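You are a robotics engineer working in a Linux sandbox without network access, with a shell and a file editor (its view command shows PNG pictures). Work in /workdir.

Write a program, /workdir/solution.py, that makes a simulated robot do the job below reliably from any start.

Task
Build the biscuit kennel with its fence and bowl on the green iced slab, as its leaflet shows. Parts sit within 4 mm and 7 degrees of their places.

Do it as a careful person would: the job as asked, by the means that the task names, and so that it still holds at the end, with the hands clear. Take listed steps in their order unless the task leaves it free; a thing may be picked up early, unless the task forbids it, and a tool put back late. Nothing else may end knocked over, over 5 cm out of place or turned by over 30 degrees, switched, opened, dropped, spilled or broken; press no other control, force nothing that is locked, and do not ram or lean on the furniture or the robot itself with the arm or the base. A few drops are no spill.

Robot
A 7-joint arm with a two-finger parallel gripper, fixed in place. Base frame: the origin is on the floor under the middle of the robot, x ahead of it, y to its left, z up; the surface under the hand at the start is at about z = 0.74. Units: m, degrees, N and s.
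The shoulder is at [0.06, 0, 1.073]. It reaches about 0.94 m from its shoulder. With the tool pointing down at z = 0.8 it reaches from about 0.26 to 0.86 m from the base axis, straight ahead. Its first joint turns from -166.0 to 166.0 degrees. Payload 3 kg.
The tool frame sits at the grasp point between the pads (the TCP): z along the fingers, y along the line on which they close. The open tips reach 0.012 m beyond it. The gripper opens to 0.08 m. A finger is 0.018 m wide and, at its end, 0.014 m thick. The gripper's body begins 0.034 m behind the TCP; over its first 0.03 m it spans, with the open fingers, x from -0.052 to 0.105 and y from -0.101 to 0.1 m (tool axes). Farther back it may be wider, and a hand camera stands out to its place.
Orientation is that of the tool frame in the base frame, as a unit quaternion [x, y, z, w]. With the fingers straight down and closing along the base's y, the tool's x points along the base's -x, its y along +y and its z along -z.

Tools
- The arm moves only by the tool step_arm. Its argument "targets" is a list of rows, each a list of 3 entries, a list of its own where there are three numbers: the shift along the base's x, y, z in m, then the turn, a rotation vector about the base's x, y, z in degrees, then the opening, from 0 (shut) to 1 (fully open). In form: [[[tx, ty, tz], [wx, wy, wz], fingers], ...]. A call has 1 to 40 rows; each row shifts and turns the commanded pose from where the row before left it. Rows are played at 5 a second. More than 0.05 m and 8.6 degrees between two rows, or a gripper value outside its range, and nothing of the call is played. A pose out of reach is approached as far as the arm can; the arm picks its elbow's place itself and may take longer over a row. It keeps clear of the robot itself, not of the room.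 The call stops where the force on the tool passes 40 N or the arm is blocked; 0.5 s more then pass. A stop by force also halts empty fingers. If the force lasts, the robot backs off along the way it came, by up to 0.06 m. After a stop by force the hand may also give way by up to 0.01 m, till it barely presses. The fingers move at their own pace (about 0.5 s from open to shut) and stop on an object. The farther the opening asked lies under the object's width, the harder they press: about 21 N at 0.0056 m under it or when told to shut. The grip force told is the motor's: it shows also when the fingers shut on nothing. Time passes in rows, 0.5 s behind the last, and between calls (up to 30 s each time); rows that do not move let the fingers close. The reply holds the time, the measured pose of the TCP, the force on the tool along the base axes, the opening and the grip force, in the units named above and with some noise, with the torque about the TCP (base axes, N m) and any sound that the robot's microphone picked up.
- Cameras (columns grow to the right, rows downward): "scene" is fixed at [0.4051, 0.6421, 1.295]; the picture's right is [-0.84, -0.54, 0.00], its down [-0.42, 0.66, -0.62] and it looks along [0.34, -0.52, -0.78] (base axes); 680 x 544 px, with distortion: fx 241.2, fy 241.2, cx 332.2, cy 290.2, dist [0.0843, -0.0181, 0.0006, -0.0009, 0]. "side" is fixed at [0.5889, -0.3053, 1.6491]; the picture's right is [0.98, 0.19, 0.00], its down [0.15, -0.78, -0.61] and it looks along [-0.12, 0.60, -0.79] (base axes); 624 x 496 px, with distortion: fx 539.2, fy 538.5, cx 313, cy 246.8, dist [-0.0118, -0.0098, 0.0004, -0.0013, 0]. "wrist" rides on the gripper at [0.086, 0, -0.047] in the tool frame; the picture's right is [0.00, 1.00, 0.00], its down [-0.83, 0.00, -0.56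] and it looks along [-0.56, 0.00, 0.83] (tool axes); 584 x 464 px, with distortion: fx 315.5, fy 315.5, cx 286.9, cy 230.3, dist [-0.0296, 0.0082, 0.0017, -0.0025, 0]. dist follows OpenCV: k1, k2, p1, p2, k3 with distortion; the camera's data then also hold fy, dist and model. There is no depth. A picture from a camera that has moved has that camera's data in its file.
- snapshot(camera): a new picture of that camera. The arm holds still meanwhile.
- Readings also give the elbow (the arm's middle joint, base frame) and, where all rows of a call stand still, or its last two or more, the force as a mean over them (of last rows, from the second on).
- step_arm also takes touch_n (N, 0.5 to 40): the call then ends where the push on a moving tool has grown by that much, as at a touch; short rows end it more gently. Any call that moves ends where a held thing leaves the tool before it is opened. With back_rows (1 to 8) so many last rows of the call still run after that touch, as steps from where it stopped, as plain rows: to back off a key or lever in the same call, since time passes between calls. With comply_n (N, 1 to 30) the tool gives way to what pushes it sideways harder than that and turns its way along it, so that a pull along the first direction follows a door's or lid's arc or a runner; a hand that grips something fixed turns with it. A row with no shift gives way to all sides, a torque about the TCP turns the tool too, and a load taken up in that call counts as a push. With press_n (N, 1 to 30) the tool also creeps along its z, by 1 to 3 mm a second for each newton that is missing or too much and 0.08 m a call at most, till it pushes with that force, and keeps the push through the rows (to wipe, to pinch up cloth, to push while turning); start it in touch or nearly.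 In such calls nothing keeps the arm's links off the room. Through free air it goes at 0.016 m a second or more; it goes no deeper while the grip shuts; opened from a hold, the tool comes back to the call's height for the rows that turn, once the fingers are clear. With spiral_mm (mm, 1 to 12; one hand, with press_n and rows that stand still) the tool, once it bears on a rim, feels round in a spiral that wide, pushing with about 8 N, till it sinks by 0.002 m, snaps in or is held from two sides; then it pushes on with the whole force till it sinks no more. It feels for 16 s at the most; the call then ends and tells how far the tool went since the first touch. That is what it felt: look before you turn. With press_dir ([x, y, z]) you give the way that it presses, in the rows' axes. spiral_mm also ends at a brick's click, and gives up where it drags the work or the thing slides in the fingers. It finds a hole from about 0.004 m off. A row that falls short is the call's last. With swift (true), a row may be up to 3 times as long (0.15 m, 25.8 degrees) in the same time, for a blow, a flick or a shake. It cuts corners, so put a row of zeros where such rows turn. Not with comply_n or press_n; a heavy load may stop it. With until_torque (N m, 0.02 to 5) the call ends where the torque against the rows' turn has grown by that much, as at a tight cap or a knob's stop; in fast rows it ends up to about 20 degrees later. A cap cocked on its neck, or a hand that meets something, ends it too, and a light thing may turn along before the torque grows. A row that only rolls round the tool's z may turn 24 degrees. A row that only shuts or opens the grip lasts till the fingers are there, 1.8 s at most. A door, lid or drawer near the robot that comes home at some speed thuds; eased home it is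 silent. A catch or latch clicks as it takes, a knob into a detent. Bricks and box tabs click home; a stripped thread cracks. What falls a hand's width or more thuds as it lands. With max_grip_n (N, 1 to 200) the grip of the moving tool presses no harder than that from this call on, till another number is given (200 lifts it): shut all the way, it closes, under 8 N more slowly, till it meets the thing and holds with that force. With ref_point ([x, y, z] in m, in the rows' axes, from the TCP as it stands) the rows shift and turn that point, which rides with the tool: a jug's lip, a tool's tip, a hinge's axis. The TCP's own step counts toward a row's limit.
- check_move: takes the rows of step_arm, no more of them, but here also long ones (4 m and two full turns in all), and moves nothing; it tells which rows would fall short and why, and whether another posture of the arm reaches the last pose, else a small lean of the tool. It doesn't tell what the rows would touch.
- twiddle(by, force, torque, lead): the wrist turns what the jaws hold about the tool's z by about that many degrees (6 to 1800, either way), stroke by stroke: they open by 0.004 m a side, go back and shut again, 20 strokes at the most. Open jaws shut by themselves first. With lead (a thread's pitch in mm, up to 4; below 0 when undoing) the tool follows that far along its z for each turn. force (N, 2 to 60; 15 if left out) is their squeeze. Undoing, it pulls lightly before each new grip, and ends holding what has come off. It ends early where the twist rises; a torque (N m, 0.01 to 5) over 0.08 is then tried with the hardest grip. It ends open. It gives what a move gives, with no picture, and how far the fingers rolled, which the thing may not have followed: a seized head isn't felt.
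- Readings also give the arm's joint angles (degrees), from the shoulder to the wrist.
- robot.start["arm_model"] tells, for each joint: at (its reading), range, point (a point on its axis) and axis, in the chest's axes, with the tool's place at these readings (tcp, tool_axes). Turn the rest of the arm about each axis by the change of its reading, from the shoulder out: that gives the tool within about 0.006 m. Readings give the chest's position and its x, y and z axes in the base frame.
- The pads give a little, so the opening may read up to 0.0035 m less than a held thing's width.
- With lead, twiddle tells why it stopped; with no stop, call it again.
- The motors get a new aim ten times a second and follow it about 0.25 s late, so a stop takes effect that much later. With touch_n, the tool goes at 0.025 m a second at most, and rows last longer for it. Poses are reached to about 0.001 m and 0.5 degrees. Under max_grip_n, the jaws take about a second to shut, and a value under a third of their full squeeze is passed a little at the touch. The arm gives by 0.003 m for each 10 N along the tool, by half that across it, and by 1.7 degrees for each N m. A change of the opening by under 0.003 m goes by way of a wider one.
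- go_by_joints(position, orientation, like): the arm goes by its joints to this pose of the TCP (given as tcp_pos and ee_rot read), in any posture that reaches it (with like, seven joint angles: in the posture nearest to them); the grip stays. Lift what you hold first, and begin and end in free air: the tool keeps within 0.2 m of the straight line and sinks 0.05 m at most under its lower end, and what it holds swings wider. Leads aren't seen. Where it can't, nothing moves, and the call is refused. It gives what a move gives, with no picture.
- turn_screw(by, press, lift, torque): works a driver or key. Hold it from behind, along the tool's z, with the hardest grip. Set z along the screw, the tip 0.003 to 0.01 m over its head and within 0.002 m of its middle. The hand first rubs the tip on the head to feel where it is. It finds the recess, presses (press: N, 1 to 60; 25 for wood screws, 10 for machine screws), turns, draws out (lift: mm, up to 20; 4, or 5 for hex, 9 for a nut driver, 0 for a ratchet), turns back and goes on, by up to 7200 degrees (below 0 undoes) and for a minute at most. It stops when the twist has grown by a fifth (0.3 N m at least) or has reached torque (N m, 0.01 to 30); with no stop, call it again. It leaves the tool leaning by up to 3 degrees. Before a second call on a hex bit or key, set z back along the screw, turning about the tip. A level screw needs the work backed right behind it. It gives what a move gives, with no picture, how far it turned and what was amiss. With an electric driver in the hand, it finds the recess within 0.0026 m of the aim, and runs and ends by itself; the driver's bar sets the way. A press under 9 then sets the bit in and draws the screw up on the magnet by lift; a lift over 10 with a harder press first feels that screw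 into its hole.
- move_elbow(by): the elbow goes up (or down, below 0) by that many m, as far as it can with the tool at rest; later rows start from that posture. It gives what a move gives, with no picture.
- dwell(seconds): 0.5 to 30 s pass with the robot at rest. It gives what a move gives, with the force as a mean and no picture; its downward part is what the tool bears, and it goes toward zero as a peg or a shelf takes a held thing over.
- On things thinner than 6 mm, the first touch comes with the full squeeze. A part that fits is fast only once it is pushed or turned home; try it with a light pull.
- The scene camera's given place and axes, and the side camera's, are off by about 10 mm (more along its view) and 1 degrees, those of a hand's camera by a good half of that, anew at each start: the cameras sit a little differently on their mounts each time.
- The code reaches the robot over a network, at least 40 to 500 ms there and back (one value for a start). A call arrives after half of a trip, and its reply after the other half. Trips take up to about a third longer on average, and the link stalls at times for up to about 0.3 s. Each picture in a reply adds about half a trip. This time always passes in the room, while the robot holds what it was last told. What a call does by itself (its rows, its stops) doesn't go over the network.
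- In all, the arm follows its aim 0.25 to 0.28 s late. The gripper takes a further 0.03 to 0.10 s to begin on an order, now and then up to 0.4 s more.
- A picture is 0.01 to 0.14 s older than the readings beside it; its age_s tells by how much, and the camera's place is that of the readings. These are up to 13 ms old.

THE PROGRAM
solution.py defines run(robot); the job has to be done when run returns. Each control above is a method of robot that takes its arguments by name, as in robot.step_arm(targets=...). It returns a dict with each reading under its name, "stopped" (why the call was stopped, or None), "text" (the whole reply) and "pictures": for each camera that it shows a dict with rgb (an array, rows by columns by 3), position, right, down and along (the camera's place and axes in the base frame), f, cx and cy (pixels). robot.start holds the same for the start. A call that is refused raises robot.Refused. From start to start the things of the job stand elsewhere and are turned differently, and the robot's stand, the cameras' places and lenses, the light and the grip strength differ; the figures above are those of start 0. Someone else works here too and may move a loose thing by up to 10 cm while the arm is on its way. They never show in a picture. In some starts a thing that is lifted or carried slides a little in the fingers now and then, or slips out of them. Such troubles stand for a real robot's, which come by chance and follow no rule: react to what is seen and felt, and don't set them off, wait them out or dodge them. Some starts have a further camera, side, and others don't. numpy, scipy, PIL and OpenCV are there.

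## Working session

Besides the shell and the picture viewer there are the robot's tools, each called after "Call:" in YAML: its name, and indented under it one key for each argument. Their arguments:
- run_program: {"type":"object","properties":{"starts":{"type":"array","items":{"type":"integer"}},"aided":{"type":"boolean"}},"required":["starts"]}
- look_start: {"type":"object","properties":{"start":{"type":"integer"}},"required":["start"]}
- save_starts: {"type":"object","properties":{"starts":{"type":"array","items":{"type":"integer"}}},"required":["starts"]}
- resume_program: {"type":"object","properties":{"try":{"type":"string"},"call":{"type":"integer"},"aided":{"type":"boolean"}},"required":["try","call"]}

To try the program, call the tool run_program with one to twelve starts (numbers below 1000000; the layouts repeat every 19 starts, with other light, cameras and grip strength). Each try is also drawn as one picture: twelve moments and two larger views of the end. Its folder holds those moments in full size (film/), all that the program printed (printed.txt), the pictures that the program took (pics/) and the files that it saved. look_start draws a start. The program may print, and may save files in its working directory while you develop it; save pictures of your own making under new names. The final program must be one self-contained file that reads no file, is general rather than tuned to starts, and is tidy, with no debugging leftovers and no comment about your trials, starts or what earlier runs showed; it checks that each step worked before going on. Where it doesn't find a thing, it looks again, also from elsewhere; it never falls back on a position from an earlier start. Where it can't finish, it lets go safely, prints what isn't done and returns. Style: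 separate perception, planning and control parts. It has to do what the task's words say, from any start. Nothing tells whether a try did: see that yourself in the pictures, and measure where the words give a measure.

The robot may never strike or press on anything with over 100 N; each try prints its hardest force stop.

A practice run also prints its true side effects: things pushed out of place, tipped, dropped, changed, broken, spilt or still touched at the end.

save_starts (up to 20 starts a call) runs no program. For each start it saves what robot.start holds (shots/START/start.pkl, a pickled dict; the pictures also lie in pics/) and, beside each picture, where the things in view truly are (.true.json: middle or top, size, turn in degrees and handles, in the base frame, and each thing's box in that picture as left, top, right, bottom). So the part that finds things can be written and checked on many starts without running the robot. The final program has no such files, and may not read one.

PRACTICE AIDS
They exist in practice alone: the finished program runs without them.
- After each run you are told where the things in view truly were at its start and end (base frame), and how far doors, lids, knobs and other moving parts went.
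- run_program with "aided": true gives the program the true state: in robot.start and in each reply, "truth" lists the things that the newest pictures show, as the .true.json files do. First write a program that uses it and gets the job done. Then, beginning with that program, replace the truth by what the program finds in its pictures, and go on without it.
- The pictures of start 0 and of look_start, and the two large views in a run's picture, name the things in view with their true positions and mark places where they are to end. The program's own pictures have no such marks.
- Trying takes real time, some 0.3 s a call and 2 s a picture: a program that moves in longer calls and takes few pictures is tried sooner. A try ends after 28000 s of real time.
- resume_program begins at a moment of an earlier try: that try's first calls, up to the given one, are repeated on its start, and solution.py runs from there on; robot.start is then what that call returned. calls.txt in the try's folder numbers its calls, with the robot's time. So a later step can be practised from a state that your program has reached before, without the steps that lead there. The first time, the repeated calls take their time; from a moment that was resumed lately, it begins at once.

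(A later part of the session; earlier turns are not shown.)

```bash
cd /workdir; cat dev/src/40_control* dev/src/50_job*
```

```text
# ======================================================================================================================
# Control
# ======================================================================================================================

GIVE = 0.5                          # by how many mm the arm yields to each newton from below


class Arm:
    """Moves the tool through poses in the board frame, and keeps track of the pose that the robot was last told."""

    def __init__(self, robot, reach):
        self.robot, self.reach = robot, reach
        self.read(robot.start)
        self.told, self.grip = self.reading, self.opening

    def read(self, reply):
        self.reading = frame(Rotation.from_quat(reply['ee_rot']).as_matrix(), np.array(reply['tcp_pos']) * 1000)
        self.opening = reply['opening'] * 1000
        self.joints = reply['joint angles']
        self.force = np.array(reply['wrist_force']) @ self.reach.board[:3, :3]

    @property
    def pose(self):
        return inverse(self.reach.board) @ self.reading

    @property
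    def aim(self):
        return inverse(self.reach.board) @ self.told

    def send(self, rows, **options):
        """Plays rows of a shift and a turn each, in the base frame.  Returns why the robot stopped early, if it did."""
        share = float(np.clip(self.grip / 80, 0, 1))
        targets = [[(row[:3] / 1000).round(4).tolist(), row[3:].tolist(), share] for row in rows]
        try:
            reply = self.robot.step_arm(targets=targets, **options)
        except self.robot.Refused as refusal:
            raise Trouble(f'a move was refused ({refusal})') from None
        self.read(reply)
        return reply['stopped'] or ''

    def play(self, poses, touch=None):
        """Goes through the poses, one to a row.  With a touch force it stops at a touch, and tells if it did."""
        for first in range(0, len(poses), 40):
            told, rows = self.told, []
            for pose in poses[first:first + 40]:
                rows.append(difference(told, self.reach.board @ pose).round(1))
                told = frame(turn(*rows[-1][3:])[:3, :3] @ told[:3, :3], told[:3, 3] + rows[-1][:3])
            stop, self.told = self.send(rows, **({'touch_n': touch} if touch else {})), told
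            if touch and 'as was asked' in stop:
                self.told = self.reading
                return True
            error = difference(self.told, self.reading)
            if stop or length(error[:3]) > 12 or length(error[3:]) > 6:
                self.told = self.reading
                raise Trouble(stop or 'the arm fell short')
        return False

    def creep(self, end, step, touch=None):
        """Goes straight to a pose at an even pace."""
        start, change = self.aim, difference(self.aim, end)
        count = int(np.ceil(max(length(change[:3]) / step, length(change[3:]) / 4, 1)))
        return self.play([frame(turn(*change[3:] * n / count)[:3, :3] @ start[:3, :3],
                                start[:3, 3] + change[:3] * n / count) for n in range(1, count + 1)], touch)

    def feel(self, end, step=4.0):
        """Goes straight to a pose through what should be free air, ready to stop if it is not."""
        if self.creep(end, step, touch=5):
            raise Trouble('something is in the way')

    def settle(self, pose):
        """Goes to a pose nearby, and takes out the error that the readings show there."""
        for _ in range(4):
            self.feel(pose, 3)
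            error = difference(self.told, self.reading)
            self.told = frame(turn(*error[3:] / 2)[:3, :3] @ self.told[:3, :3], self.told[:3, 3] + error[:3] / 2)
            if length(error[:3]) < 0.7 and length(error[3:]) < 0.5:
                break

    def press(self, force):
        """Presses down while giving way to the sides, so that a chamfer can lead a part in, and then eases off."""
        stop = self.send(np.zeros((18, 6)), press_n=force, press_dir=[0, 0, -1], comply_n=1)
        self.told = self.reading if stop else move(z=-GIVE * self.force[2]) @ self.reading
        if stop:
            raise Trouble(stop)
        self.play([self.pose])

    def raise_elbow(self):
        """Brings the elbow back to the top, where the planner takes it to be, once it has swung aside."""
        if abs(self.joints[2]) > 25:
            with suppress(self.robot.Refused):
                self.read(self.robot.move_elbow(by=0.2))

    def untangle(self):
        """Takes the arm up and back to the posture that it began in, if it has wound itself into another."""
        if abs(self.joints[4]) < 110 and abs(self.joints[2]) < 70:
            return
        for _ in range(12):
            with suppress(Trouble):
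                self.rise(max(self.aim[2, 3], 280), 20)
                break
        start = self.robot.start
        if self.pose[2, 3] > 220:
            with suppress(self.robot.Refused):
                self.read(self.robot.go_by_joints(position=start['tcp_pos'], orientation=start['ee_rot'],
                                                  like=start['joint angles']))
                self.told = self.reading

    def rise(self, height, step=5.0, touch=None):
        """Goes straight up or down to a height of the tool."""
        return self.creep(self.reach.drawn_in(move(z=height - self.aim[2, 3]) @ self.aim, 2), step, touch)

    def back_off(self):
        self.creep(self.reach.drawn_in(self.aim @ move(z=-30), 3), 5)

    def set_fingers(self, opening):
        self.grip = opening
        self.play([self.aim] * 2)


# ======================================================================================================================
# The job
# ======================================================================================================================

SURFACE = 740.0                     # rough height of the table in the base frame
# Looks, each as the point looked at, the heading and the lean of the tool, and its height.
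SLAB_LOOKS = [((-40, 50), 135, 20, 150), ((-30, 55), 180, -12, 165), ((40, 55), 180, 18, 150),
              ((60, 45), 90, -18, 170), ((-20, 45), 45, 0, 150), ((30, 55), 0, 18, 150)]
TABLE_LOOKS = [((330, 80), 10, 0, 165), ((320, 40), 75, -5, 165), ((300, -100), 50, -5, 160), ((190, -120), 0, -10, 150),
               ((50, -120), 0, -12, 150), ((-90, -120), 10, -12, 150), ((-230, -135), 15, -8, 160),
               ((-240, -10), 0, 0, 180), ((-230, 75), 20, 0, 190), ((-310, -120), 90, -5, 150),
               ((-280, 115), 180, 0, 185), ((-290, 20), 180, 0, 180), ((-300, -65), 180, -5, 170),
               ((-320, -150), 170, -8, 165), ((-150, -120), 170, -12, 150), ((0, -120), 170, -12, 150),
               ((150, -110), 150, -10, 150)]
# Shifts to try where a part does not go in: along the camera's line of sight, where it is least sure, and across it.
NUDGES = [(0, 0), (0, 0), (-2.5, 0), (2.5, 0), (0, 2.5), (0, -2.5), (0, 0), (-3, 2.5), (3, -2.5), (-3, -2.5), (3, 2.5),
          (-5, 0), (5, 0)]
LOOKING_HEIGHT = 170
TRIES = 20                          # moves to spend on one seat


class Scout:
    """Takes the hand about to look, and keeps track of where the parts are."""

    def __init__(self, robot, arm, planner, seats):
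        self.robot, self.arm, self.planner, self.seats = robot, arm, planner, seats
        self.reach, self.eye = arm.reach, Eye(robot, arm)
        self.things = []
        self.held = None            # the thing in the fingers, with its pose in the tool frame
        self.unseen = 0             # how many parts the last search over the whole table did not find
        self.misses = 0             # how many close looks in a row have not found their part
        self.sweeps = itertools.cycle(((30, -15), (-25, 0), (12, 15), (-10, -10)))

    @property
    def missing(self):
        return len(self.seats) - len(self.things) - bool(self.held)

    def travel(self, tool):
        opening = max(self.arm.opening, self.arm.grip)
        self.arm.play(self.planner.route(self.arm.aim, tool, Obstacles(self.things), opening, self.held,
                                         22 if self.held else 36))
        if far_apart(self.arm.aim, tool, 1, 1):
            self.arm.feel(tool)

    def look_at(self, spot, heading, lean, height):
        target = np.r_[spot, ground(*spot)]
        self.travel(self.planner.viewpoint(target, heading, lean, height, Obstacles(self.things)))
        self.arm.raise_elbow()
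        return self.eye.look()

    def find_slab(self):
        """Sets the board frame roughly, from the first pictures or else from a sweep over the table."""
        lawn = SURFACE - TABLE + LAWN
        for picture in self.robot.start['pictures'].values():
            if (board := spot_slab(View(picture), lawn)) is not None:
                self.reach.board = board
                return
        for sweep in (0, 35, 70, -35, -70):
            place = apply(turn(z=sweep + bearing(self.robot.start['tcp_pos'])), (520, 0, SURFACE + 330))
            self.arm.play(self.planner.line(self.arm.aim, pointing(place, bearing(place))))
            for view in (self.eye.look(), View(self.robot.snapshot(camera='scene')['pictures']['scene'])):
                if (board := spot_slab(view, lawn)) is not None:
                    self.reach.board = board
                    return
        raise Trouble('the green slab is nowhere to be seen')

    def look_over_slab(self):
        """Measures the slab's place and the camera's mount, and returns the views that it took for that."""
        self.find_slab()
        for extra in (0, 30, 60):
            view = self.look_at(LAWN_MIDDLE, 90, 0, 260 + extra)
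            if (board := spot_slab(view, self.reach.board[2, 3] + LAWN)) is not None:
                self.reach.board = board
            views = [self.look_at(spot, heading, lean, height + extra) for spot, heading, lean, height in SLAB_LOOKS]
            self.eye.balance(views)
            if self.eye.calibrate(views) > 0.6:
                return views
        raise Trouble('the slab could not be measured')

    def look_over_table(self, sweep=0, extra=0):
        return [self.look_at(spot, np.clip(heading + sweep, -15, 195), lean, height + extra)
                for spot, heading, lean, height in TABLE_LOOKS]

    def look_around(self, spot):
        if self.arm.aim[2, 3] < LOOKING_HEIGHT:
            self.arm.rise(LOOKING_HEIGHT, 15)
        headings = sorted((0, 60, 120, 180), reverse=abs(wrap(split_turn(self.arm.aim)[0] - 180)) < 90)
        return [self.look_at(spot, heading, -10, LOOKING_HEIGHT) for heading in headings]

    def follow_slab(self, views):
        """The slab slides easily.  What is on it goes with it, and the other things stay behind."""
        if any(off_slab(*view.tool[:2, 3]) < (60 if len(views) < 3 else 110) for view in views):
            held = [Thing(self.held.kind, views[-1].tool @ self.held.pose)] if self.held else []
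            shift = self.eye.follow_slab(views, self.things + held)
            for thing in self.things:
                if off_slab(*thing.middle[:2]) > 0:
                    thing.pose = inverse(shift) @ thing.pose

    def review(self, views):
        """Brings what is known about the parts into line with the views."""
        self.follow_slab(views)
        self.things = Stocktaking(views, self.seats).take(self.things)
        self.unseen = min(self.unseen, self.missing)
        if DEBUG: print('   review', self.missing, [show(t) for t in self.things if t.quality < SURE])

    def take_stock(self):
        """Measures the slab, and finds the parts."""
        views = self.look_over_slab() + self.look_over_table()
        self.eye.calibrate(views)
        self.review(views)
        if self.missing:
            self.review(views + self.look_over_table(*next(self.sweeps)))
        self.unseen = self.missing

    def search(self, *spots, everywhere=False):
        """Looks around the spots, and then all over the table if a part has gone missing."""
        views = [view for spot in spots for view in self.look_around(spot)]
        self.review(views)
        if self.missing > (0 if everywhere else self.unseen):
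            self.review(views + self.look_over_table(*next(self.sweeps)) + self.look_around(KENNEL[:2, 3])
                        + self.look_around(BOWL_RING))
            self.unseen = self.missing

    def examine(self, thing, lookouts, spread):
        """Measures a thing from two poses.  The less a part has shown itself before, the less is asked of the views."""
        views, others, least = [], [BOARD, SLAB] + without(self.things, thing), FOUND / (1 + self.misses)
        self.misses += 1
        for tool, share in zip(lookouts, (0.5, 1)):
            if far_apart(self.arm.aim, tool, 1, 1):
                self.arm.feel(tool)
            views.append(self.eye.look())
            self.follow_slab(views)
            seen = settled(refine(thing, views, others, spread))
            if DEBUG: print('     examine', show(seen), np.round(thing.off(seen.pose), 1))
            if min(seen.quality, judge(seen, views[-1:], others, slack=1.2)) < share * least:
                raise Trouble(f'the {thing.kind.name} is not where it was')
        thing.pose, thing.quality, self.misses = seen.pose, seen.quality, 0

    def regard_held(self):
        """Measures how the part lies in the fingers."""
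        view = self.eye.look()
        self.follow_slab([view])
        seen = refine_held(self.held, view, [BOARD, SLAB] + self.things)
        if DEBUG: print('     held', difference(self.held.pose, seen.pose), round(seen.quality, 2))
        if seen.quality > FOUND:
            self.held = seen


class Builder:
    """Moves the parts to their seats one by one, and puts right what goes wrong on the way."""

    def __init__(self, robot):
        self.reach, self.seats = Reach(robot.start), leaflet()
        self.arm, self.planner = Arm(robot, self.reach), Planner(self.reach)
        self.scout = Scout(robot, self.arm, self.planner, self.seats)
        self.hold = None            # the last one that the fingers took

    def empty_seats(self):
        return [seat for seat in self.seats if not any(map(seat.takes, self.scout.things))]

    def carried(self):
        """The held part as it is in the room."""
        return Thing(self.scout.held.kind, self.arm.pose @ self.scout.held.pose)

    def gripping(self):
        return abs(self.arm.opening - (self.hold.width - 1)) < 2.5 + self.hold.width / 25

    def check_grip(self):
        if not self.gripping():
            raise Trouble(f'the {self.scout.held.kind.name} does not sit in the fingers')

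    # ---- Handling one part

    def approach(self, plan):
        """Looks closely at the part, and tells whether the plan still holds."""
        arm, thing = self.arm, plan.thing
        tool = thing.pose @ plan.pick
        lookouts = self.planner.lookouts(tool, plan.opening, Obstacles(self.scout.things))
        arm.grip = plan.opening
        self.scout.travel(lookouts[0])
        arm.raise_elbow()
        self.scout.examine(thing, lookouts, (4, 4, 2, 3, 3, 4))
        return not far_apart(tool, thing.pose @ plan.pick, 5, 8) and not (plan.seat and plan.seat.takes(thing))

    def grasp(self, plan):
        arm, thing = self.arm, plan.thing
        tool, self.hold = thing.pose @ plan.pick, plan.hold
        arm.settle(self.reach.drawn_in(tool @ move(z=-30), 3))
        if arm.creep(tool, 3, touch=4):
            if DEBUG: print('     touched', difference(tool, arm.pose))
            if far_apart(tool, arm.pose, 2.5, 3):
                raise Trouble(f'the fingers touched something on their way to the {thing.kind.name}')
            arm.creep(arm.aim @ move(z=-0.5), 1)
        arm.set_fingers(0)
        if DEBUG: print('     gripped', arm.opening, arm.force, difference(tool, arm.pose))
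        if not self.gripping():
            raise Trouble(f'the fingers have not closed on the {thing.kind.name}')
        self.scout.things.remove(thing)
        self.scout.held = Thing(thing.kind, inverse(arm.pose) @ tool @ inverse(plan.hold.pose))

    def lift(self):
        """Lifts the held part a little.  One that sticks is worked loose by twisting it, or else left where it is."""
        arm, start = self.arm, self.arm.aim
        for _ in range(3):
            if not arm.rise(start[2, 3] + 20, 3, touch=5):
                return
            angle = self.planner.wiggle(self.carried(), arm.aim, arm.opening, self.scout.things)
            if DEBUG: print('     stuck', angle, arm.force, difference(start, arm.pose))
            for way in (1, -1, -1, 1) * 2:
                stroke = move(z=float(arm.force[2] > -5)) @ turn(z=way * angle)
                arm.creep(about(self.carried().middle, stroke) @ arm.aim, 1)
        arm.rise(start[2, 3], 1.5, touch=3)
        raise Trouble(f'the {self.let_go().kind.name} is stuck')

    def carry(self, place, places):
        """Brings the held part over a place, or over a better one if it has slid in the fingers.  Returns that."""
        scout = self.scout
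        for _ in range(3):
            before = scout.held.pose
            scout.travel(self.reach.drawn_in(move(z=scout.held.kind.entry + 12) @ place @ inverse(before), 3))
            self.check_grip()
            scout.regard_held()
            if not far_apart(before, scout.held.pose, 4, 5):
                return place
            if (place := self.planner.place_for(scout.held, self.hold, places, scout.things)) is None:
                break
        raise Trouble(f'the {scout.held.kind.name} has slid too far in the fingers')

    def insert(self, place, drop):
        """Lowers the held part into its seat.  Where it stays on a rim, it is tried a little to the side."""
        arm, kind = self.arm, self.scout.held.kind
        for nudge in NUDGES:
            tool, height = place @ inverse(self.scout.held.pose), kind.entry
            tool = move(*apply(turn(z=split_turn(tool)[0]), (*nudge, 0))) @ tool
            arm.settle(move(z=height) @ tool)
            arm.rise(tool[2, 3] - (0 if drop else 4), 1.5, touch=3.5)
            for _ in range(4):
                self.check_grip()
                before, (*aside, height) = height, difference(tool, arm.pose)[:3]
                if DEBUG: print('     touch', nudge, round(height, 1), difference(tool, arm.pose), arm.force)
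                if height < 1.8:
                    return
                if not kind.snug or height > before - 1.2 or length(aside) > 4:
                    break
                arm.press(6)
            arm.rise(tool[2, 3] + kind.entry, 3)
            self.scout.regard_held()
        raise Trouble(f'the {kind.name} does not go in')

    def set_down(self, place):
        """Lowers the held part onto a free place until it touches."""
        tool = place @ inverse(self.scout.held.pose)
        self.arm.settle(move(z=14) @ tool)
        self.arm.rise(tool[2, 3] - 6, 1.5, touch=3)

    def let_go(self):
        """Opens the fingers and draws them back.  Returns the part, which is then among the things in the room."""
        thing, self.scout.held = self.carried(), None
        self.scout.things.append(thing)
        self.arm.set_fingers(self.hold.leaving)
        self.arm.back_off()
        return thing

    def move_part(self, plan):
        """Carries out a transfer, and measures where the part has ended."""
        self.grasp(plan)
        self.lift()
        self.planner.drags = 0
        place, drop = self.carry(plan.place, plan.places), plan.seat.drop if plan.seat else 0
        if plan.seat:
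            self.insert(place, drop)
        else:
            self.set_down(place)
        tool = self.arm.aim
        thing = self.let_go()
        thing.pose = move(z=-drop) @ place
        lookouts = self.planner.lookouts(tool, self.arm.grip, Obstacles(self.scout.things))
        self.scout.examine(thing, lookouts[::-1], (2, 2, 1, 2, 2, 2))
        if DEBUG and plan.seat: print('   seated', np.round(thing.off(plan.seat.pose), 1))
        if plan.seat and not plan.seat.takes(thing):
            raise Trouble(f'the {thing.kind.name} does not sit as it should')

    def draw_out(self, plan):
        """Presses the shut fingers lightly on a thing, drags it along its path, and looks where it has got to."""
        arm, thing = self.arm, plan.thing
        tool, motions = thing.pose @ plan.pick, [pose @ inverse(plan.path[0]) for pose in plan.path]
        arm.settle(move(z=6) @ tool @ move(z=-6))
        arm.feel(move(z=5) @ tool)
        if arm.rise(tool[2, 3] - 4, 1.5, touch=2):
            pressed = move(z=-4 * GIVE) @ arm.aim
            if DEBUG: print('     pressing', difference(tool, arm.pose), arm.force)
            arm.play([motion @ pressed for motion in motions], touch=12)
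            if DEBUG: print('     dragged', difference(motions[-1] @ pressed, arm.pose), arm.force)
            thing.pose = motions[-1] @ thing.pose
        arm.rise(tool[2, 3] + 4, 2)
        arm.back_off()
        arm.grip = 80
        self.scout.search(thing.middle[:2])

    def free_hand(self):
        """Sets down what the fingers hold, at a free place if there is one, and draws them back."""
        arm, scout = self.arm, self.scout
        if scout.held and arm.opening > 2:
            with suppress(Trouble):
                self.lift()
                for stand in scout.held.kind.stands:
                    places = self.planner.parking(self.carried(), stand, scout.things)
                    if (place := self.planner.place_for(scout.held, self.hold, places, scout.things)) is not None:
                        self.set_down(self.carry(place, places))
                        break
        if scout.held and arm.opening > 2:
            with suppress(Trouble):
                arm.rise(TABLE, 2, touch=2)
            self.let_go()
        else:
            scout.held = None
            if arm.grip == 0:
                arm.set_fingers(min(arm.opening + LEAVING_PLAY, 80))
            arm.back_off()

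    # ---- The whole job

    def work_on(self, seat):
        """Makes one move toward filling the seat."""
        scout = self.scout
        if not spare_parts(seat, self.seats, scout.things):
            scout.search(seat.pose[:2, 3], everywhere=True)
            return
        plan = self.planner.next_transfer(seat, self.seats, scout.things)
        if plan is None:
            scout.search(*(part.middle[:2] for part in spare_parts(seat, self.seats, scout.things)))
            return
        if DEBUG and isinstance(plan, Drag): print(f'{seat.name}: DRAG {show(plan.thing)} by {difference(plan.path[0], plan.path[-1])} h {split_turn(plan.thing.pose @ plan.pick)}')
        if DEBUG and not isinstance(plan, Drag): print(f'{seat.name}: {plan.thing.kind.name} {"to seat" if plan.seat else "PARK " + show(Thing(seat.kind, plan.place))} cost {plan.cost:.1f} from {plan.thing.middle} w {plan.hold.width}', *(f'h {split_turn(T)[0]:.0f} lean {length(split_turn(T)[1]):.0f} post {np.round(self.reach.posture(T))}' for T in (plan.thing.pose @ plan.pick, plan.place @ plan.hold.pose)))
        if self.approach(plan):
            (self.draw_out if isinstance(plan, Drag) else self.move_part)(plan)

    def recover(self):
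        """Frees the hand after a step has gone wrong, and looks at what has happened."""
        spots = [self.arm.pose[:2, 3]]
        self.arm.untangle()
        self.free_hand()
        if length(self.arm.pose[:2, 3] - spots[0]) > 80:
            spots.insert(0, self.arm.pose[:2, 3])
        self.scout.search(*spots)

    def build(self):
        """Fills the seats in the leaflet's order, until a last look finds them all filled or one of them won't be."""
        self.scout.take_stock()
        tries, upset, inspected = Counter(), False, False
        while max(tries.values(), default=0) < TRIES:
            seat = next(iter(self.empty_seats()), None)
            tries[seat] += 1
            try:
                if upset:
                    self.recover()
                elif seat:
                    self.work_on(seat)
                elif inspected:
                    return
                else:
                    self.scout.search(BOWL_RING, KENNEL[:2, 3])
                upset, inspected = False, not seat and not upset
            except Trouble as trouble:
                print(f'Setback: {trouble}.')
                upset = True

    def withdraw(self):
        """Leaves the hand empty and well over the work."""
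        with suppress(Trouble):
            if self.scout.held or self.arm.grip == 0:
                self.free_hand()
        with suppress(Trouble):
            if self.scout.things:
                self.arm.rise(max(self.arm.aim[2, 3], 260), 15)


def run(robot):
    builder = Builder(robot)
    try:
        builder.build()
    except Trouble as trouble:
        print(f'Giving up: {trouble}.')
    finally:
        builder.withdraw()
    empty = [seat.name for seat in builder.empty_seats()]
    print(f'Not done: {", ".join(empty)}.' if empty else 'The kennel, its bowl and its fence are built.')
```

```bash
cd /workdir; for s in 114 115 122; do echo == $s; grep "Setback\|END\|Traceback\|PARK\|DRAG\|stuck\|!!\|SLAB\|Not done" runs/020_start$s/log.txt | cut -c1-220; done
```

```text
== 114
[97] Setback: INJECTED drop at row 19/29.
[131] left wall: DRAG side wall [-155.6   13.6   22.8] yaw 120.6 tilt 108.1 q 0.90 by [  0.7 -70.    0.    0.    0.    0. ] h (180.0, array([  0., -20.,   0.]))
[133]    SLAB MOVED [-1.2 -0.7 -0.  -0.  -0.  -0.2] 0.47461340851400075 0.765882048729329
[206] left wall: DRAG side wall [-154.6   13.7   22.5] yaw 120.8 tilt 107.8 q 1.06 by [-18.3 -48.9   0.   -0.    0.  -20. ] h (180.0, array([ -0., -20.,  -0.]))
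[285] left wall: side wall PARK side wall [119.5 -78.2  57.7] yaw -60.0 tilt 90.0 q 1.00 cost 15.6 from [-180.5   -1.9   10.3] w 61.6 h 116 lean 49 post [ 47.  97. -15.] h -150 lean 45 post [ 133.   85. -151.]
[295] Setback: INJECTED drop at row 35/40.
[305]    SLAB MOVED [ 1.1  0.7 -0.   0.   0.   0.2] 0.6387803890545988 0.920441342125641
[366] left wall: side wall PARK side wall [180.  -89.   57.7] yaw 26.6 tilt 90.0 q 1.00 cost 13.4 from [  55.1 -133.9   15.4] w 61.6 h -158 lean 31 post [ 231.   55. -139.] h 180 lean 60 post [332.  29. -80.]
[384] left wall: side wall PARK side wall [ 135.  -105.    -0.2] yaw -120.0 tilt 0.0 q 1.00 cost 5.8 from [ 180.  -120.4   57.6] w 8 h -90 lean 74 post [367.  59.  64.] h -120 lean 16 post [ 232.   46. -178.]
[456] right roof: roof PARK roof [255.  123.2  60.8] yaw -0.0 tilt 80.0 q 1.00 cost 10.4 from [334.1 102.7  -5.7] w 65.6 h 1 lean 30 post [49. 37. 70.] h -90 lean 70 post [138.  22.  86.]
[469] Setback: INJECTED drop at row 25/40.
[512] Setback: INJECTED drop at row 16/29.
[555] Setback: INJECTED drop at row 13/27.
[598]    SLAB MOVED [ 0.4 -0.4 -0.   0.  -0.   0. ] 0.9034621890770421 1.1161321207022599
[629] post 3: post PARK post [ 362.5 -113.3    6.9] yaw 30.0 tilt 90.0 q 1.00 cost 14.9 from [  71.7 -150.9    7.5] w 50 h 112 lean 0 post [348.  12. -46.] h -150 lean 0 post [ 161.   32. -169.]
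Traceback (most recent call last):
Traceback (most recent call last):
[1792] END ['post 4'] clock 4201.5 calls 1792 cpu 1193
== 115
[102] Setback: INJECTED drop at row 24/29.
[212] right wall: doorway gable PARK side wall [-180.    90.    -0.2] yaw 90.0 tilt 0.0 q 1.00 cost 1.7 from [-50.   20.6  67.7] w 8 h 180 lean 0 post [ 219.   35. -100.] h 90 lean 0 post [158.  40.   2.]
[234] front gable: closed gable PARK doorway gable [ 135.  -105.    -0.2] yaw 60.0 tilt 0.0 q 1.00 cost 1.8 from [-49.4  99.8  67.4] w 8 h 180 lean 0 post [141.  43. -99.] h 60 lean 0 post [268.  29.  -3.]
[257] back gable: side wall PARK closed gable [ 375.5 -108.2   57.7] yaw -120.0 tilt 90.0 q 1.00 cost 18.1 from [-37.9  55.1  26.6] w 61.6 h -178 lean 31 post [156.  48. -89.] h 150 lean 60 post [  28.   98. -118.]
[348] left wall: side wall PARK side wall [375.  -90.   -0.2] yaw 90.0 tilt 0.0 q 1.00 cost 5.4 from [ 359.8 -135.2   57.6] w 8 h -120 lean 74 post [245.  39.  69.] h 90 lean 16 post [128.  29. -55.]
[354] Setback: the arm fell short.
[356] Setback: the arm fell short.
[439] left wall: side wall PARK side wall [375.  -90.   -0.2] yaw 90.0 tilt 0.0 q 1.00 cost 5.4 from [ 360.5 -135.3   57.9] w 8 h -120 lean 74 post [244.  39.  69.] h 90 lean 16 post [128.  29. -55.]
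[445] Setback: the arm fell short.
[447] Setback: the arm fell short.
[524] left wall: side wall PARK side wall [375.  -90.   -0.2] yaw 90.0 tilt 0.0 q 1.00 cost 5.4 from [ 360.5 -135.3   57.9] w 8 h -120 lean 74 post [244.  39.  69.] h 90 lean 16 post [128.  29. -55.]
[530] Setback: the arm fell short.
[532] Setback: the arm fell short.
[608] left wall: side wall PARK side wall [375.  -90.   -0.2] yaw 90.0 tilt 0.0 q 1.00 cost 5.4 from [ 360.5 -135.3   57.9] w 8 h -120 lean 74 post [244.  39.  69.] h 90 lean 16 post [128.  29. -55.]
[614] Setback: the arm fell short.
[616] Setback: the arm fell short.
[693] left wall: side wall PARK side wall [375.  -90.   -0.2] yaw 90.0 tilt 0.0 q 1.00 cost 5.4 from [ 360.5 -135.3   57.9] w 8 h -120 lean 74 post [244.  39.  69.] h 90 lean 16 post [128.  29. -55.]
[699] Setback: the arm fell short.
[701] Setback: the arm fell short.
[784] left wall: side wall PARK side wall [375.  -90.   -0.2] yaw 90.0 tilt 0.0 q 1.00 cost 5.4 from [ 360.5 -135.3   57.9] w 8 h -120 lean 74 post [244.  39.  69.] h 90 lean 16 post [128.  29. -55.]
[790] Setback: the arm fell short.
[792] Setback: the arm fell short.
[869] left wall: side wall PARK side wall [375.  -90.   -0.2] yaw 90.0 tilt 0.0 q 1.00 cost 5.4 from [ 360.5 -135.3   57.9] w 8 h -120 lean 74 post [244.  39.  69.] h 90 lean 16 post [128.  29. -55.]
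[875] Setback: the arm fell short.
[877] Setback: the arm fell short.
[878] Not done: left wall, left roof, right roof, ridge stick, bowl, post 1, post 2, post 3, post 4, side rail, front rail.
[878] END ['left wall'] clock 2220.3 calls 878 cpu 933
== 122
[193] Setback: INJECTED drop at row 23/29.
[350] Not done: ridge stick, bowl, post 1, post 2, post 3, post 4, side rail, front rail.
[350] END ['ridge stick'] clock 1327.2 calls 350 cpu 886
```

```bash
cd /workdir; sed -n 1,330p dev/src/30_planning*
```

```text
# ======================================================================================================================
# Planning
# ======================================================================================================================

CAMERA = np.array([86.0, 0.0, -47.0])       # in the tool frame
# The hand as boxes in the tool frame that reach back to the arm: x from, x to, half width, front end.
HAND = np.array([(-23, 23, 92, -34), (-23, 23, 100, -39), (-33, 33, 102, -60), (-52, 0, 18, -45), (0, 100, 20, -52),
                 (0, 109, 20, -61), (-55, 55, 55, -95), (-80, 80, 80, -150)], float)
HAND_CORNERS = np.vstack([box(back, front, -wide, wide, end + 3, end + 3)[::2] for back, front, wide, end in HAND])
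# A finger in the same way: half width along x, thickness, front end.
FINGERS = np.array([(9, 14, 12), (10, 21, -7), (11, 28, -15)], float)
# The room: the leaflet leans back behind the board, and a tall cupboard stands past the end with the racks.
ROOM = np.vstack([apply(move(y=186) @ turn(x=-30), lattice((-215, 0, 0), (220, 0, 310), 8)),
                  lattice((-437, -260, 0), (-437, 330, 450), 10)])
LEANS = 0, 8, -8, 16, -16, 24, -24, 32, -32, 39, -39, 45
WIDE_PLAY, TIGHT_PLAY = 14, 6               # how much wider than a part the fingers open to take it
LEAVING_PLAY = 9                            # and to let it go
CARRY_HEIGHT = 62.0                         # things are carried no lower, so that they clear a post wherever it stands


def pointing(place, heading, lean=0.0):
    """A tool pose.  The camera looks toward the heading, and a lean above zero raises it."""
    return move(*place) @ turn(z=heading) @ turn(y=lean) @ DOWN


def split_turn(tool):
    """The heading of a tool pose, and the rotation vector that leans it from there."""
    axis = np.cross((0, 0, -1), tool[:3, 2])
    lean = unit(axis) * angle_between((0, 0, -1), tool[:3, 2])
    return bearing(-(turn(*-lean) @ tool)[:3, 0]), lean


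class Reach:
    """What the arm can reach with its elbow up.  `board` is the board's pose in the base frame."""

    def __init__(self, start):
        model = start['arm_model']
        points, axes = np.array(model['point']) * 1000, np.array(model['axis'])
        self.base_shoulder = np.array(start['chest position']) * 1000 + points[1] @ np.array(start['chest axes'])
        self.upper, self.fore = length(points[3] - points[1]), length(points[5] - points[3])
        self.crank = angle_between(points[5] - points[3], axes[4])
        hand = np.array(model['tcp']) * 1000 - points[5]
        self.ahead, self.aside = hand @ axes[6], length(np.cross(hand, axes[6]))
        self.roll_range = model['range'][6]
        self.board = np.eye(4)

    @property
    def shoulder(self):
        return apply(inverse(self.board), self.base_shoulder)

    def posture(self, tool):
        """The stretch that is left in mm, and the bend and the roll of the wrist."""
        along = tool[:3, 2]
        hub = tool[:3, 3] - self.ahead * along - self.shoulder
        outward = unit(hub - (hub @ along) * along)
        wrist = hub - self.aside * outward
        span = length(wrist)
        cosine = (self.fore ** 2 + span ** 2 - self.upper ** 2) / (2 * self.fore * span)
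        dip = np.arccos(min(cosine, 1)) + np.radians(self.crank) - np.arcsin(wrist[2] / span)
        forearm = np.r_[unit(wrist[:2]) * np.cos(dip), -np.sin(dip)]
        bend = bearing((forearm @ along, forearm @ outward)) if outward[:2] @ hub[:2] > 0 else -90
        middle = np.mean(self.roll_range)
        roll = middle + wrap(bearing((-outward @ tool[:3, 0], outward @ tool[:3, 1])) - middle)
        return self.upper + self.fore - span, bend, roll

    def strain(self, tool):
        """A cost that grows toward the limits of the arm, and is infinite past them."""
        spare, bend, roll = self.posture(tool)
        margins = np.array([(spare - 5) / 5, (bend - 7) / 3, (160 - bend) / 6,
                            (roll - self.roll_range[0] - 8) / 8, (self.roll_range[1] - 8 - roll) / 8])
        return np.inf if margins.min() < 0 else 1.5 * float(np.exp(-margins).sum())

    def drawn_in(self, tool, spare=8):
        """The pose, moved toward the robot as far as it takes to reach it."""
        inward = unit((self.shoulder - tool[:3, 3]) * (1, 1, 0))
        while self.posture(tool)[0] < spare:
            tool = move(*inward) @ tool
        return tool


@cache
def fixtures():
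    """Points on what stays where it is: the room, the table, the board and the slab."""
    flat = lattice((-430, -205), (480, 190), 5)
    raised = np.vstack([BOARD.kind.cloud, SLAB.kind.cloud])
    return np.vstack([ROOM, np.c_[flat, ground(*flat.T)], raised[raised[:, 2] > 1]])


def within(points, low, high):
    x, y, z = points.T
    inside = (x > low[0]) & (x < high[0]) & (y > low[1]) & (y < high[1]) & (z > low[2]) & (z < high[2])
    return points.compress(inside, axis=0)


def nearest(*outside):
    """The least distance of points from boxes, given how far outside they are along each axis."""
    return float(np.sqrt(sum(np.maximum(d, 0) ** 2 for d in outside).min(initial=400)))


def finger_gap(points, opening, stroke=0.0):
    """The room that points in the tool frame leave around the fingers, which close by the stroke."""
    (x, y, z), (half, thick, tip) = points.T, FINGERS.T[:, :, None]
    return nearest(abs(x) - half, np.maximum((opening - stroke) / 2 - abs(y), abs(y) - opening / 2 - thick), z - tip)


def hand_gap(points):
    (x, y, z), (back, front, wide, end) = points.T, HAND.T[:, :, None]
    return nearest(np.maximum(back - x, x - front), abs(y) - wide, z - end)


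def over_ground(tools, opening):
    """Which of these tool poses come from above, and keep the corners of the hand off the ground."""
    corners = np.vstack([box(-9, 9, -opening / 2 - 14, opening / 2 + 14, 12, 12), HAND_CORNERS])
    x, y, z = (tools[:, :3, :3] @ corners.T + tools[:, :3, 3:]).transpose(1, 0, 2)
    return (tools[:, 2, 2] < -0.17) & (abs(tools[:, 2, 1]) < 0.75) & (z > ground(x, y) + 1).all(axis=1)


def crowding(at_fingers, at_hand):
    """A cost that grows as the hand comes close to something, and is infinite where it is too close."""
    if at_fingers < 1.2 or at_hand < 4:
        return np.inf
    return float(2 * np.exp(-(at_fingers - 1.2) / 2) + 3 * np.exp(-(at_hand - 4) / 4))


class Obstacles:
    """The fixtures and the given things, as points in the order of their x."""

    def __init__(self, things, lowest=-np.inf):
        self.things = [BOARD, SLAB] + things
        points = np.vstack([fixtures()] + [apply(thing.pose, thing.kind.cloud) for thing in things])
        points = points[points[:, 2] > lowest]
        self.points, self.xs = points[points[:, 0].argsort()], np.sort(points[:, 0])

    def near(self, pose, low, high):
        """The points within a box that is given in the frame of a pose, in that frame."""
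        corners = apply(pose, box(*np.c_[low, high].ravel()))
        first, last = self.xs.searchsorted((corners[:, 0].min(), corners[:, 0].max()))
        points = within(self.points[first:last], corners.min(axis=0), corners.max(axis=0))
        return within(apply(inverse(pose), points), low, high)

    def gaps(self, tool, opening, stroke=0.0):
        """The room left around the fingers and around the rest of the hand."""
        tips = apply(tool, box(-9, 9, -opening / 2 - 14, opening / 2 + 14, 12, 12))
        points = self.near(tool, (-31, -opening / 2 - 48, -60), (31, opening / 2 + 48, 32))
        at_fingers = min(finger_gap(points, opening, stroke), (tips[:, 2] - ground(*tips[:, :2].T)).min())
        return at_fingers, hand_gap(self.near(tool, (-100, -122, -260), (129, 122, -14))) if at_fingers > 1 else 0

    def gap(self, thing):
        """The room left around a thing."""
        points = self.near(thing.pose, thing.kind.low - 30, thing.kind.high + 30)
        return float(thing.kind.distance(points).min(initial=30))


@dataclass
class Hold:
    """A way to hold a part."""
    cost: float
    pose: np.ndarray                # the tool in the part's frame
    width: float                    # of the part between the pads
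    play: float = WIDE_PLAY

    def opening(self, extra=0.0):
        return min(self.width + self.play + extra, 80)

    @property
    def leaving(self):
        return min(self.width + min(self.play, LEAVING_PLAY), 80)


def usual_holds(kind):
    """Holds for a part that stands as it came, each as its cost and its pose, and the part's width there."""
    if kind in GABLES:
        return [(abs(a) / 20 + abs(x) / 20 + (z > 81), pointing((x, 0, z), 0, a)) for a in LEANS[:11]
                for x, z in ((0, 81), (0, 88), (12, 81), (-12, 81), (24, 73), (-24, 73))], 8
    if kind is WALL:
        return [(abs(a) / 20 + abs(x) / 12, pointing((x, 0, 52), 0, a))
                for a in LEANS + (-45,) for x in (0, -18, 18, -36, 36)], 8
    if kind is ROOF:
        return [(abs(a) / 20 + back / 2, turn(z=heading) @ pointing((back, 0, knob_height(a)), 0, a) @ move(z=-2.5))
                for a in LEANS for heading in range(0, 180, 15) for back in ((0, 4) if a > 30 else (0,))], 18
    if kind is STICK:
        return [(abs(a) / 20 + up / 10 + (up > 9) + abs(x) / 12, ON_SIDE.T @ pointing((x, 0, up), 0, a))
                for a in LEANS[:9] for up in (6, 8.5, 10) for x in (0, 20, -20, 40, -40)], 12
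    if kind is BOWL:
        return [(abs(a) / 20 + (z - 17.5) / 1.5, pointing((0, 0, z), 0, a) @ move(z=-2.5))
                for a in LEANS + (55, 65) for z in (17.5, 18.7, 20, 22)], 32
    if kind is POST:
        return [(abs(a) / 25 + z / 20, pointing((0, 0, z), 0, a) @ move(z=-2.5 - back))
                for a in LEANS + (52, 60, 68, 76) for z, back in ((27, 0), (33, 0), (28, 5))], 14
    return [(abs(a) / 20 + up / 6 + abs(x) / 14, pointing((x, 0, up), 0, a))
            for a in LEANS[:9] for up in (3, 6.5, 9.5) for x in (0, 14, -14, 28, -28, 42, -42)], 22


def knob_height(lean):
    return 8 + 9.5 * np.cos(np.radians(lean)) + 9 * abs(np.sin(np.radians(lean)))


def tip_holds(lying, sites, width, depths, leans):
    """Holds for a part that lies low in a certain turn.  The pads reach a depth under a site with their lowest end."""
    found = []
    for site, depth, lean, heading in itertools.product(sites, depths, leans, (0, 180)):
        tool = pointing((0, 0, 0), heading, lean)
        lowest = apply(tool, (-9 * np.sign(lean), 0, 12))
        place = apply(lying, site) - lowest - (0, 0, depth)
        cost = 3 + (max(depths) - depth) / 2 + abs(apply(lying, np.subtract(site, sites[0]))[0]) / 30
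        found.append(Hold(cost, lying.T @ move(*place) @ tool, width))
    return found


def fallen_holds(kind):
    """Holds for a part that has fallen over."""
    steep = 0, -22, -30, 30, 38, 45, 49, 60
    if kind in GABLES:
        return tip_holds(ON_FACE, [(46.5, 3.8, 34.3), (-46.5, 3.8, 34.3)], 68.2, (5, 2.5), steep)
    if kind is WALL:
        return tip_holds(ON_FACE, [(x, 3.8, 31) for x in (0, 22, -22, 50, -50)], 61.6, (5, 2.5), steep)
    if kind is ROOF:
        flat = [hold for lying, z in ((turn(z=90), 6), (turn(z=90) @ OVERTURNED, 0))
                for hold in tip_holds(lying, [(0, y, z) for y in (0, 45, -45)], 65.6, (4.2, 2.5), steep)]
        return flat + tip_holds(turn(z=90) @ ROOF.rests[1], [(0, y, 3) for y in (0, 40, -40, 46, -46)], 58, (17,), steep)
    if kind is STICK:
        return tip_holds(ON_SIDE, [(0, 0, z) for z in sorted(range(-56, 57, 7), key=abs)], 12, (4.4,), steep[:5])
    if kind is POST:
        return (tip_holds(ON_SIDE, [(0, 0, z) for z in (28, 20, 12, 6)], 14, (5.4, 3.5), steep)
                + tip_holds(ON_SIDE, [(0, 0, 44)], 7.8, (4.5,), (0, 20))
                + tip_holds(turn(z=90) @ ON_SIDE, [(0, y, 25) for y in (0, 5, -5)], 50, (5.4,), (0, 15, -15)))
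    if kind is BOWL:
        return (tip_holds(ON_SIDE, [(0, 0, 9)], 32, (9, 5), steep) + tip_holds(OVERTURNED, [(0, 0, 0)], 32, (12,), steep)
                + tip_holds(turn(z=90) @ ON_SIDE, [(-10, 0, 9)], 18, (10,), (0, 15, -15)))
    return (tip_holds(ON_FACE, [(x, 10.8, 0) for x in (0, 20, -20, 40, -40)], 8, (10,), (0, 20, -20))
            + tip_holds(UPRIGHT, [(x, 0, 3.8) for x in (0, 25, -25, 42, -42)], 22, (5,), steep[3:]))


@cache
def holds(kind):
    """All ways to hold a kind of part that keep the hand clear of it, the cheapest first."""
    ways, width = usual_holds(kind)
    found = [Hold(cost, pose, width) for cost, pose in ways] + fallen_holds(kind)
    for hold in found:
        points = apply(inverse(hold.pose), kind.cloud)
        hold.cost += 2 * crowding(finger_gap(points, hold.opening()), hand_gap(points))
    found += [replace(hold, cost=hold.cost + 4, play=TIGHT_PLAY) for hold in found]
    return sorted((hold for hold in found if hold.cost < np.inf), key=lambda hold: hold.cost)


def equals(kind, pose, cost=0.0, leaning=False):
    """The poses that are as good as this one, with their costs.  A gable may lean a little in its rack or clips."""
    poses = [pose @ flip for flip in [UPRIGHT] + kind.flips]
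    if kind.round:
        poses = [one @ turn(z=spin) for one in poses for spin in range(0, 360, 15)]
    leaning = leaning and kind in GABLES and pose[2, 2] > 0.98
    tilts = (0, 1.5, -1.5, 3, -3, 4.5, -4.5, 6, -6, 7, -7, 8, -8) if leaning else (0,)
    return [(cost + 0.5 * abs(tilt), one @ turn(x=tilt)) for tilt in tilts for one in poses]


def holds_on_floor(kind, *turns):
    """The holds that the hand can have on a part that rests on a flat floor in each of these turns."""
    found = holds(kind)
    for turned in (frame(pose[:3, :3], (0, 0, 0)) for pose in turns):
        resting = move(0, -1000, TABLE - apply(turned, kind.corners)[:, 2].min()) @ turned
        poses = np.array([pose for _, pose in equals(kind, resting)])
        found = [hold for hold in found if over_ground(poses @ hold.pose, hold.leaving).any()]
    return found


def toppled(thing):
    """The thing as it lies once it has tipped upright about its foot."""
    corners = apply(thing.pose, thing.kind.corners)
    return Thing(thing.kind, about(corners[corners[:, 2].argmin()], swing(thing.pose[:3, 2], (0, 0, 1))) @ thing.pose)


def spare_parts(seat, seats, things):
    """The things of the seat's kind that have no seat yet."""
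    return [thing for thing in things if thing.kind is seat.kind and not any(other.takes(thing) for other in seats)]


@dataclass
class Transfer:
    """How to take a thing and where to put it."""
    cost: float
    thing: Thing
    hold: Hold
    pick: np.ndarray                # the tool in the frame of the thing as it stands
    opening: float
    place: np.ndarray               # the part in the board frame
    places: list                    # all that it could go to, with their costs
    seat: Seat                      # None if the part is only set down


@dataclass
class Drag:
    """How to draw a thing out into the open, with the shut fingers pressed on its top."""
    thing: Thing
    pick: np.ndarray                # the tool in the frame of the thing
    path: list                      # poses of the thing
    opening, seat = 0.0, None


def slides(thing, obstacles):
    """Paths along which a thing can slide over the ground, the shortest first.  A round one would roll sideways."""
    start, least = thing.middle, min(obstacles.gap(thing), 1.5) - 0.5
    rolling = np.cross((0, 0, 1), thing.pose[:3, 2]) * thing.kind.round
    shifts = [np.zeros(3)] + [apply(turn(z=bearing(thing.pose[:3, 2 * thing.kind.round]) + way), (far, 0, 0))
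                              for far in (12, 25, 45, 70) for way in range(0, 360, 30)]
    spins = (0,) if thing.kind.round and length(rolling) < 0.5 else (0, 20, -20, 40, -40, 60, -60)
    for shift, spin in sorted(itertools.product(shifts, spins), key=lambda way: length(way[0]) + abs(way[1]))[1:]:
        end = start + shift
        if abs(shift @ rolling) < 13 and ground(*end[:2]) >= ground(*start[:2]):
            shares = np.linspace(0, 1, int(max(length(shift) / 3, abs(spin) / 3)) + 1)
            path = [move(*s * shift) @ about(start, turn(z=s * spin)) @ thing.pose for s in shares]
            if all(obstacles.gap(Thing(thing.kind, pose)) > least for pose in path[::-2]):
                yield path


def top_touches(thing):
    """Poses of the tool, each with its cost, in which the shut fingers rest on the top of a thing."""
    cloud = apply(thing.pose, thing.kind.cloud)
    top = cloud[cloud[:, 2] > cloud[:, 2].max() - 0.8]
    middle = np.r_[top[:, :2].mean(axis=0), top[:, 2].max()]
    ends = top[(top @ lathe([(1, 0)], 8).T).argmax(axis=0)]
    sites = np.unique([middle + max(length(end - middle) - 8, 0) * unit(end - middle) for end in ends] + [middle], axis=0)
    for site, heading, lean in itertools.product(sites, range(0, 360, 15), (0, 20, 35, 50, -20, -35)):
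        tool = pointing((0, 0, 0), heading, lean)
        yield abs(lean) / 20 + length(site - middle) / 20, move(*site - apply(tool, (-9 * np.sign(lean), 0, 12))) @ tool


class Planner:
    def __init__(self, reach):
```

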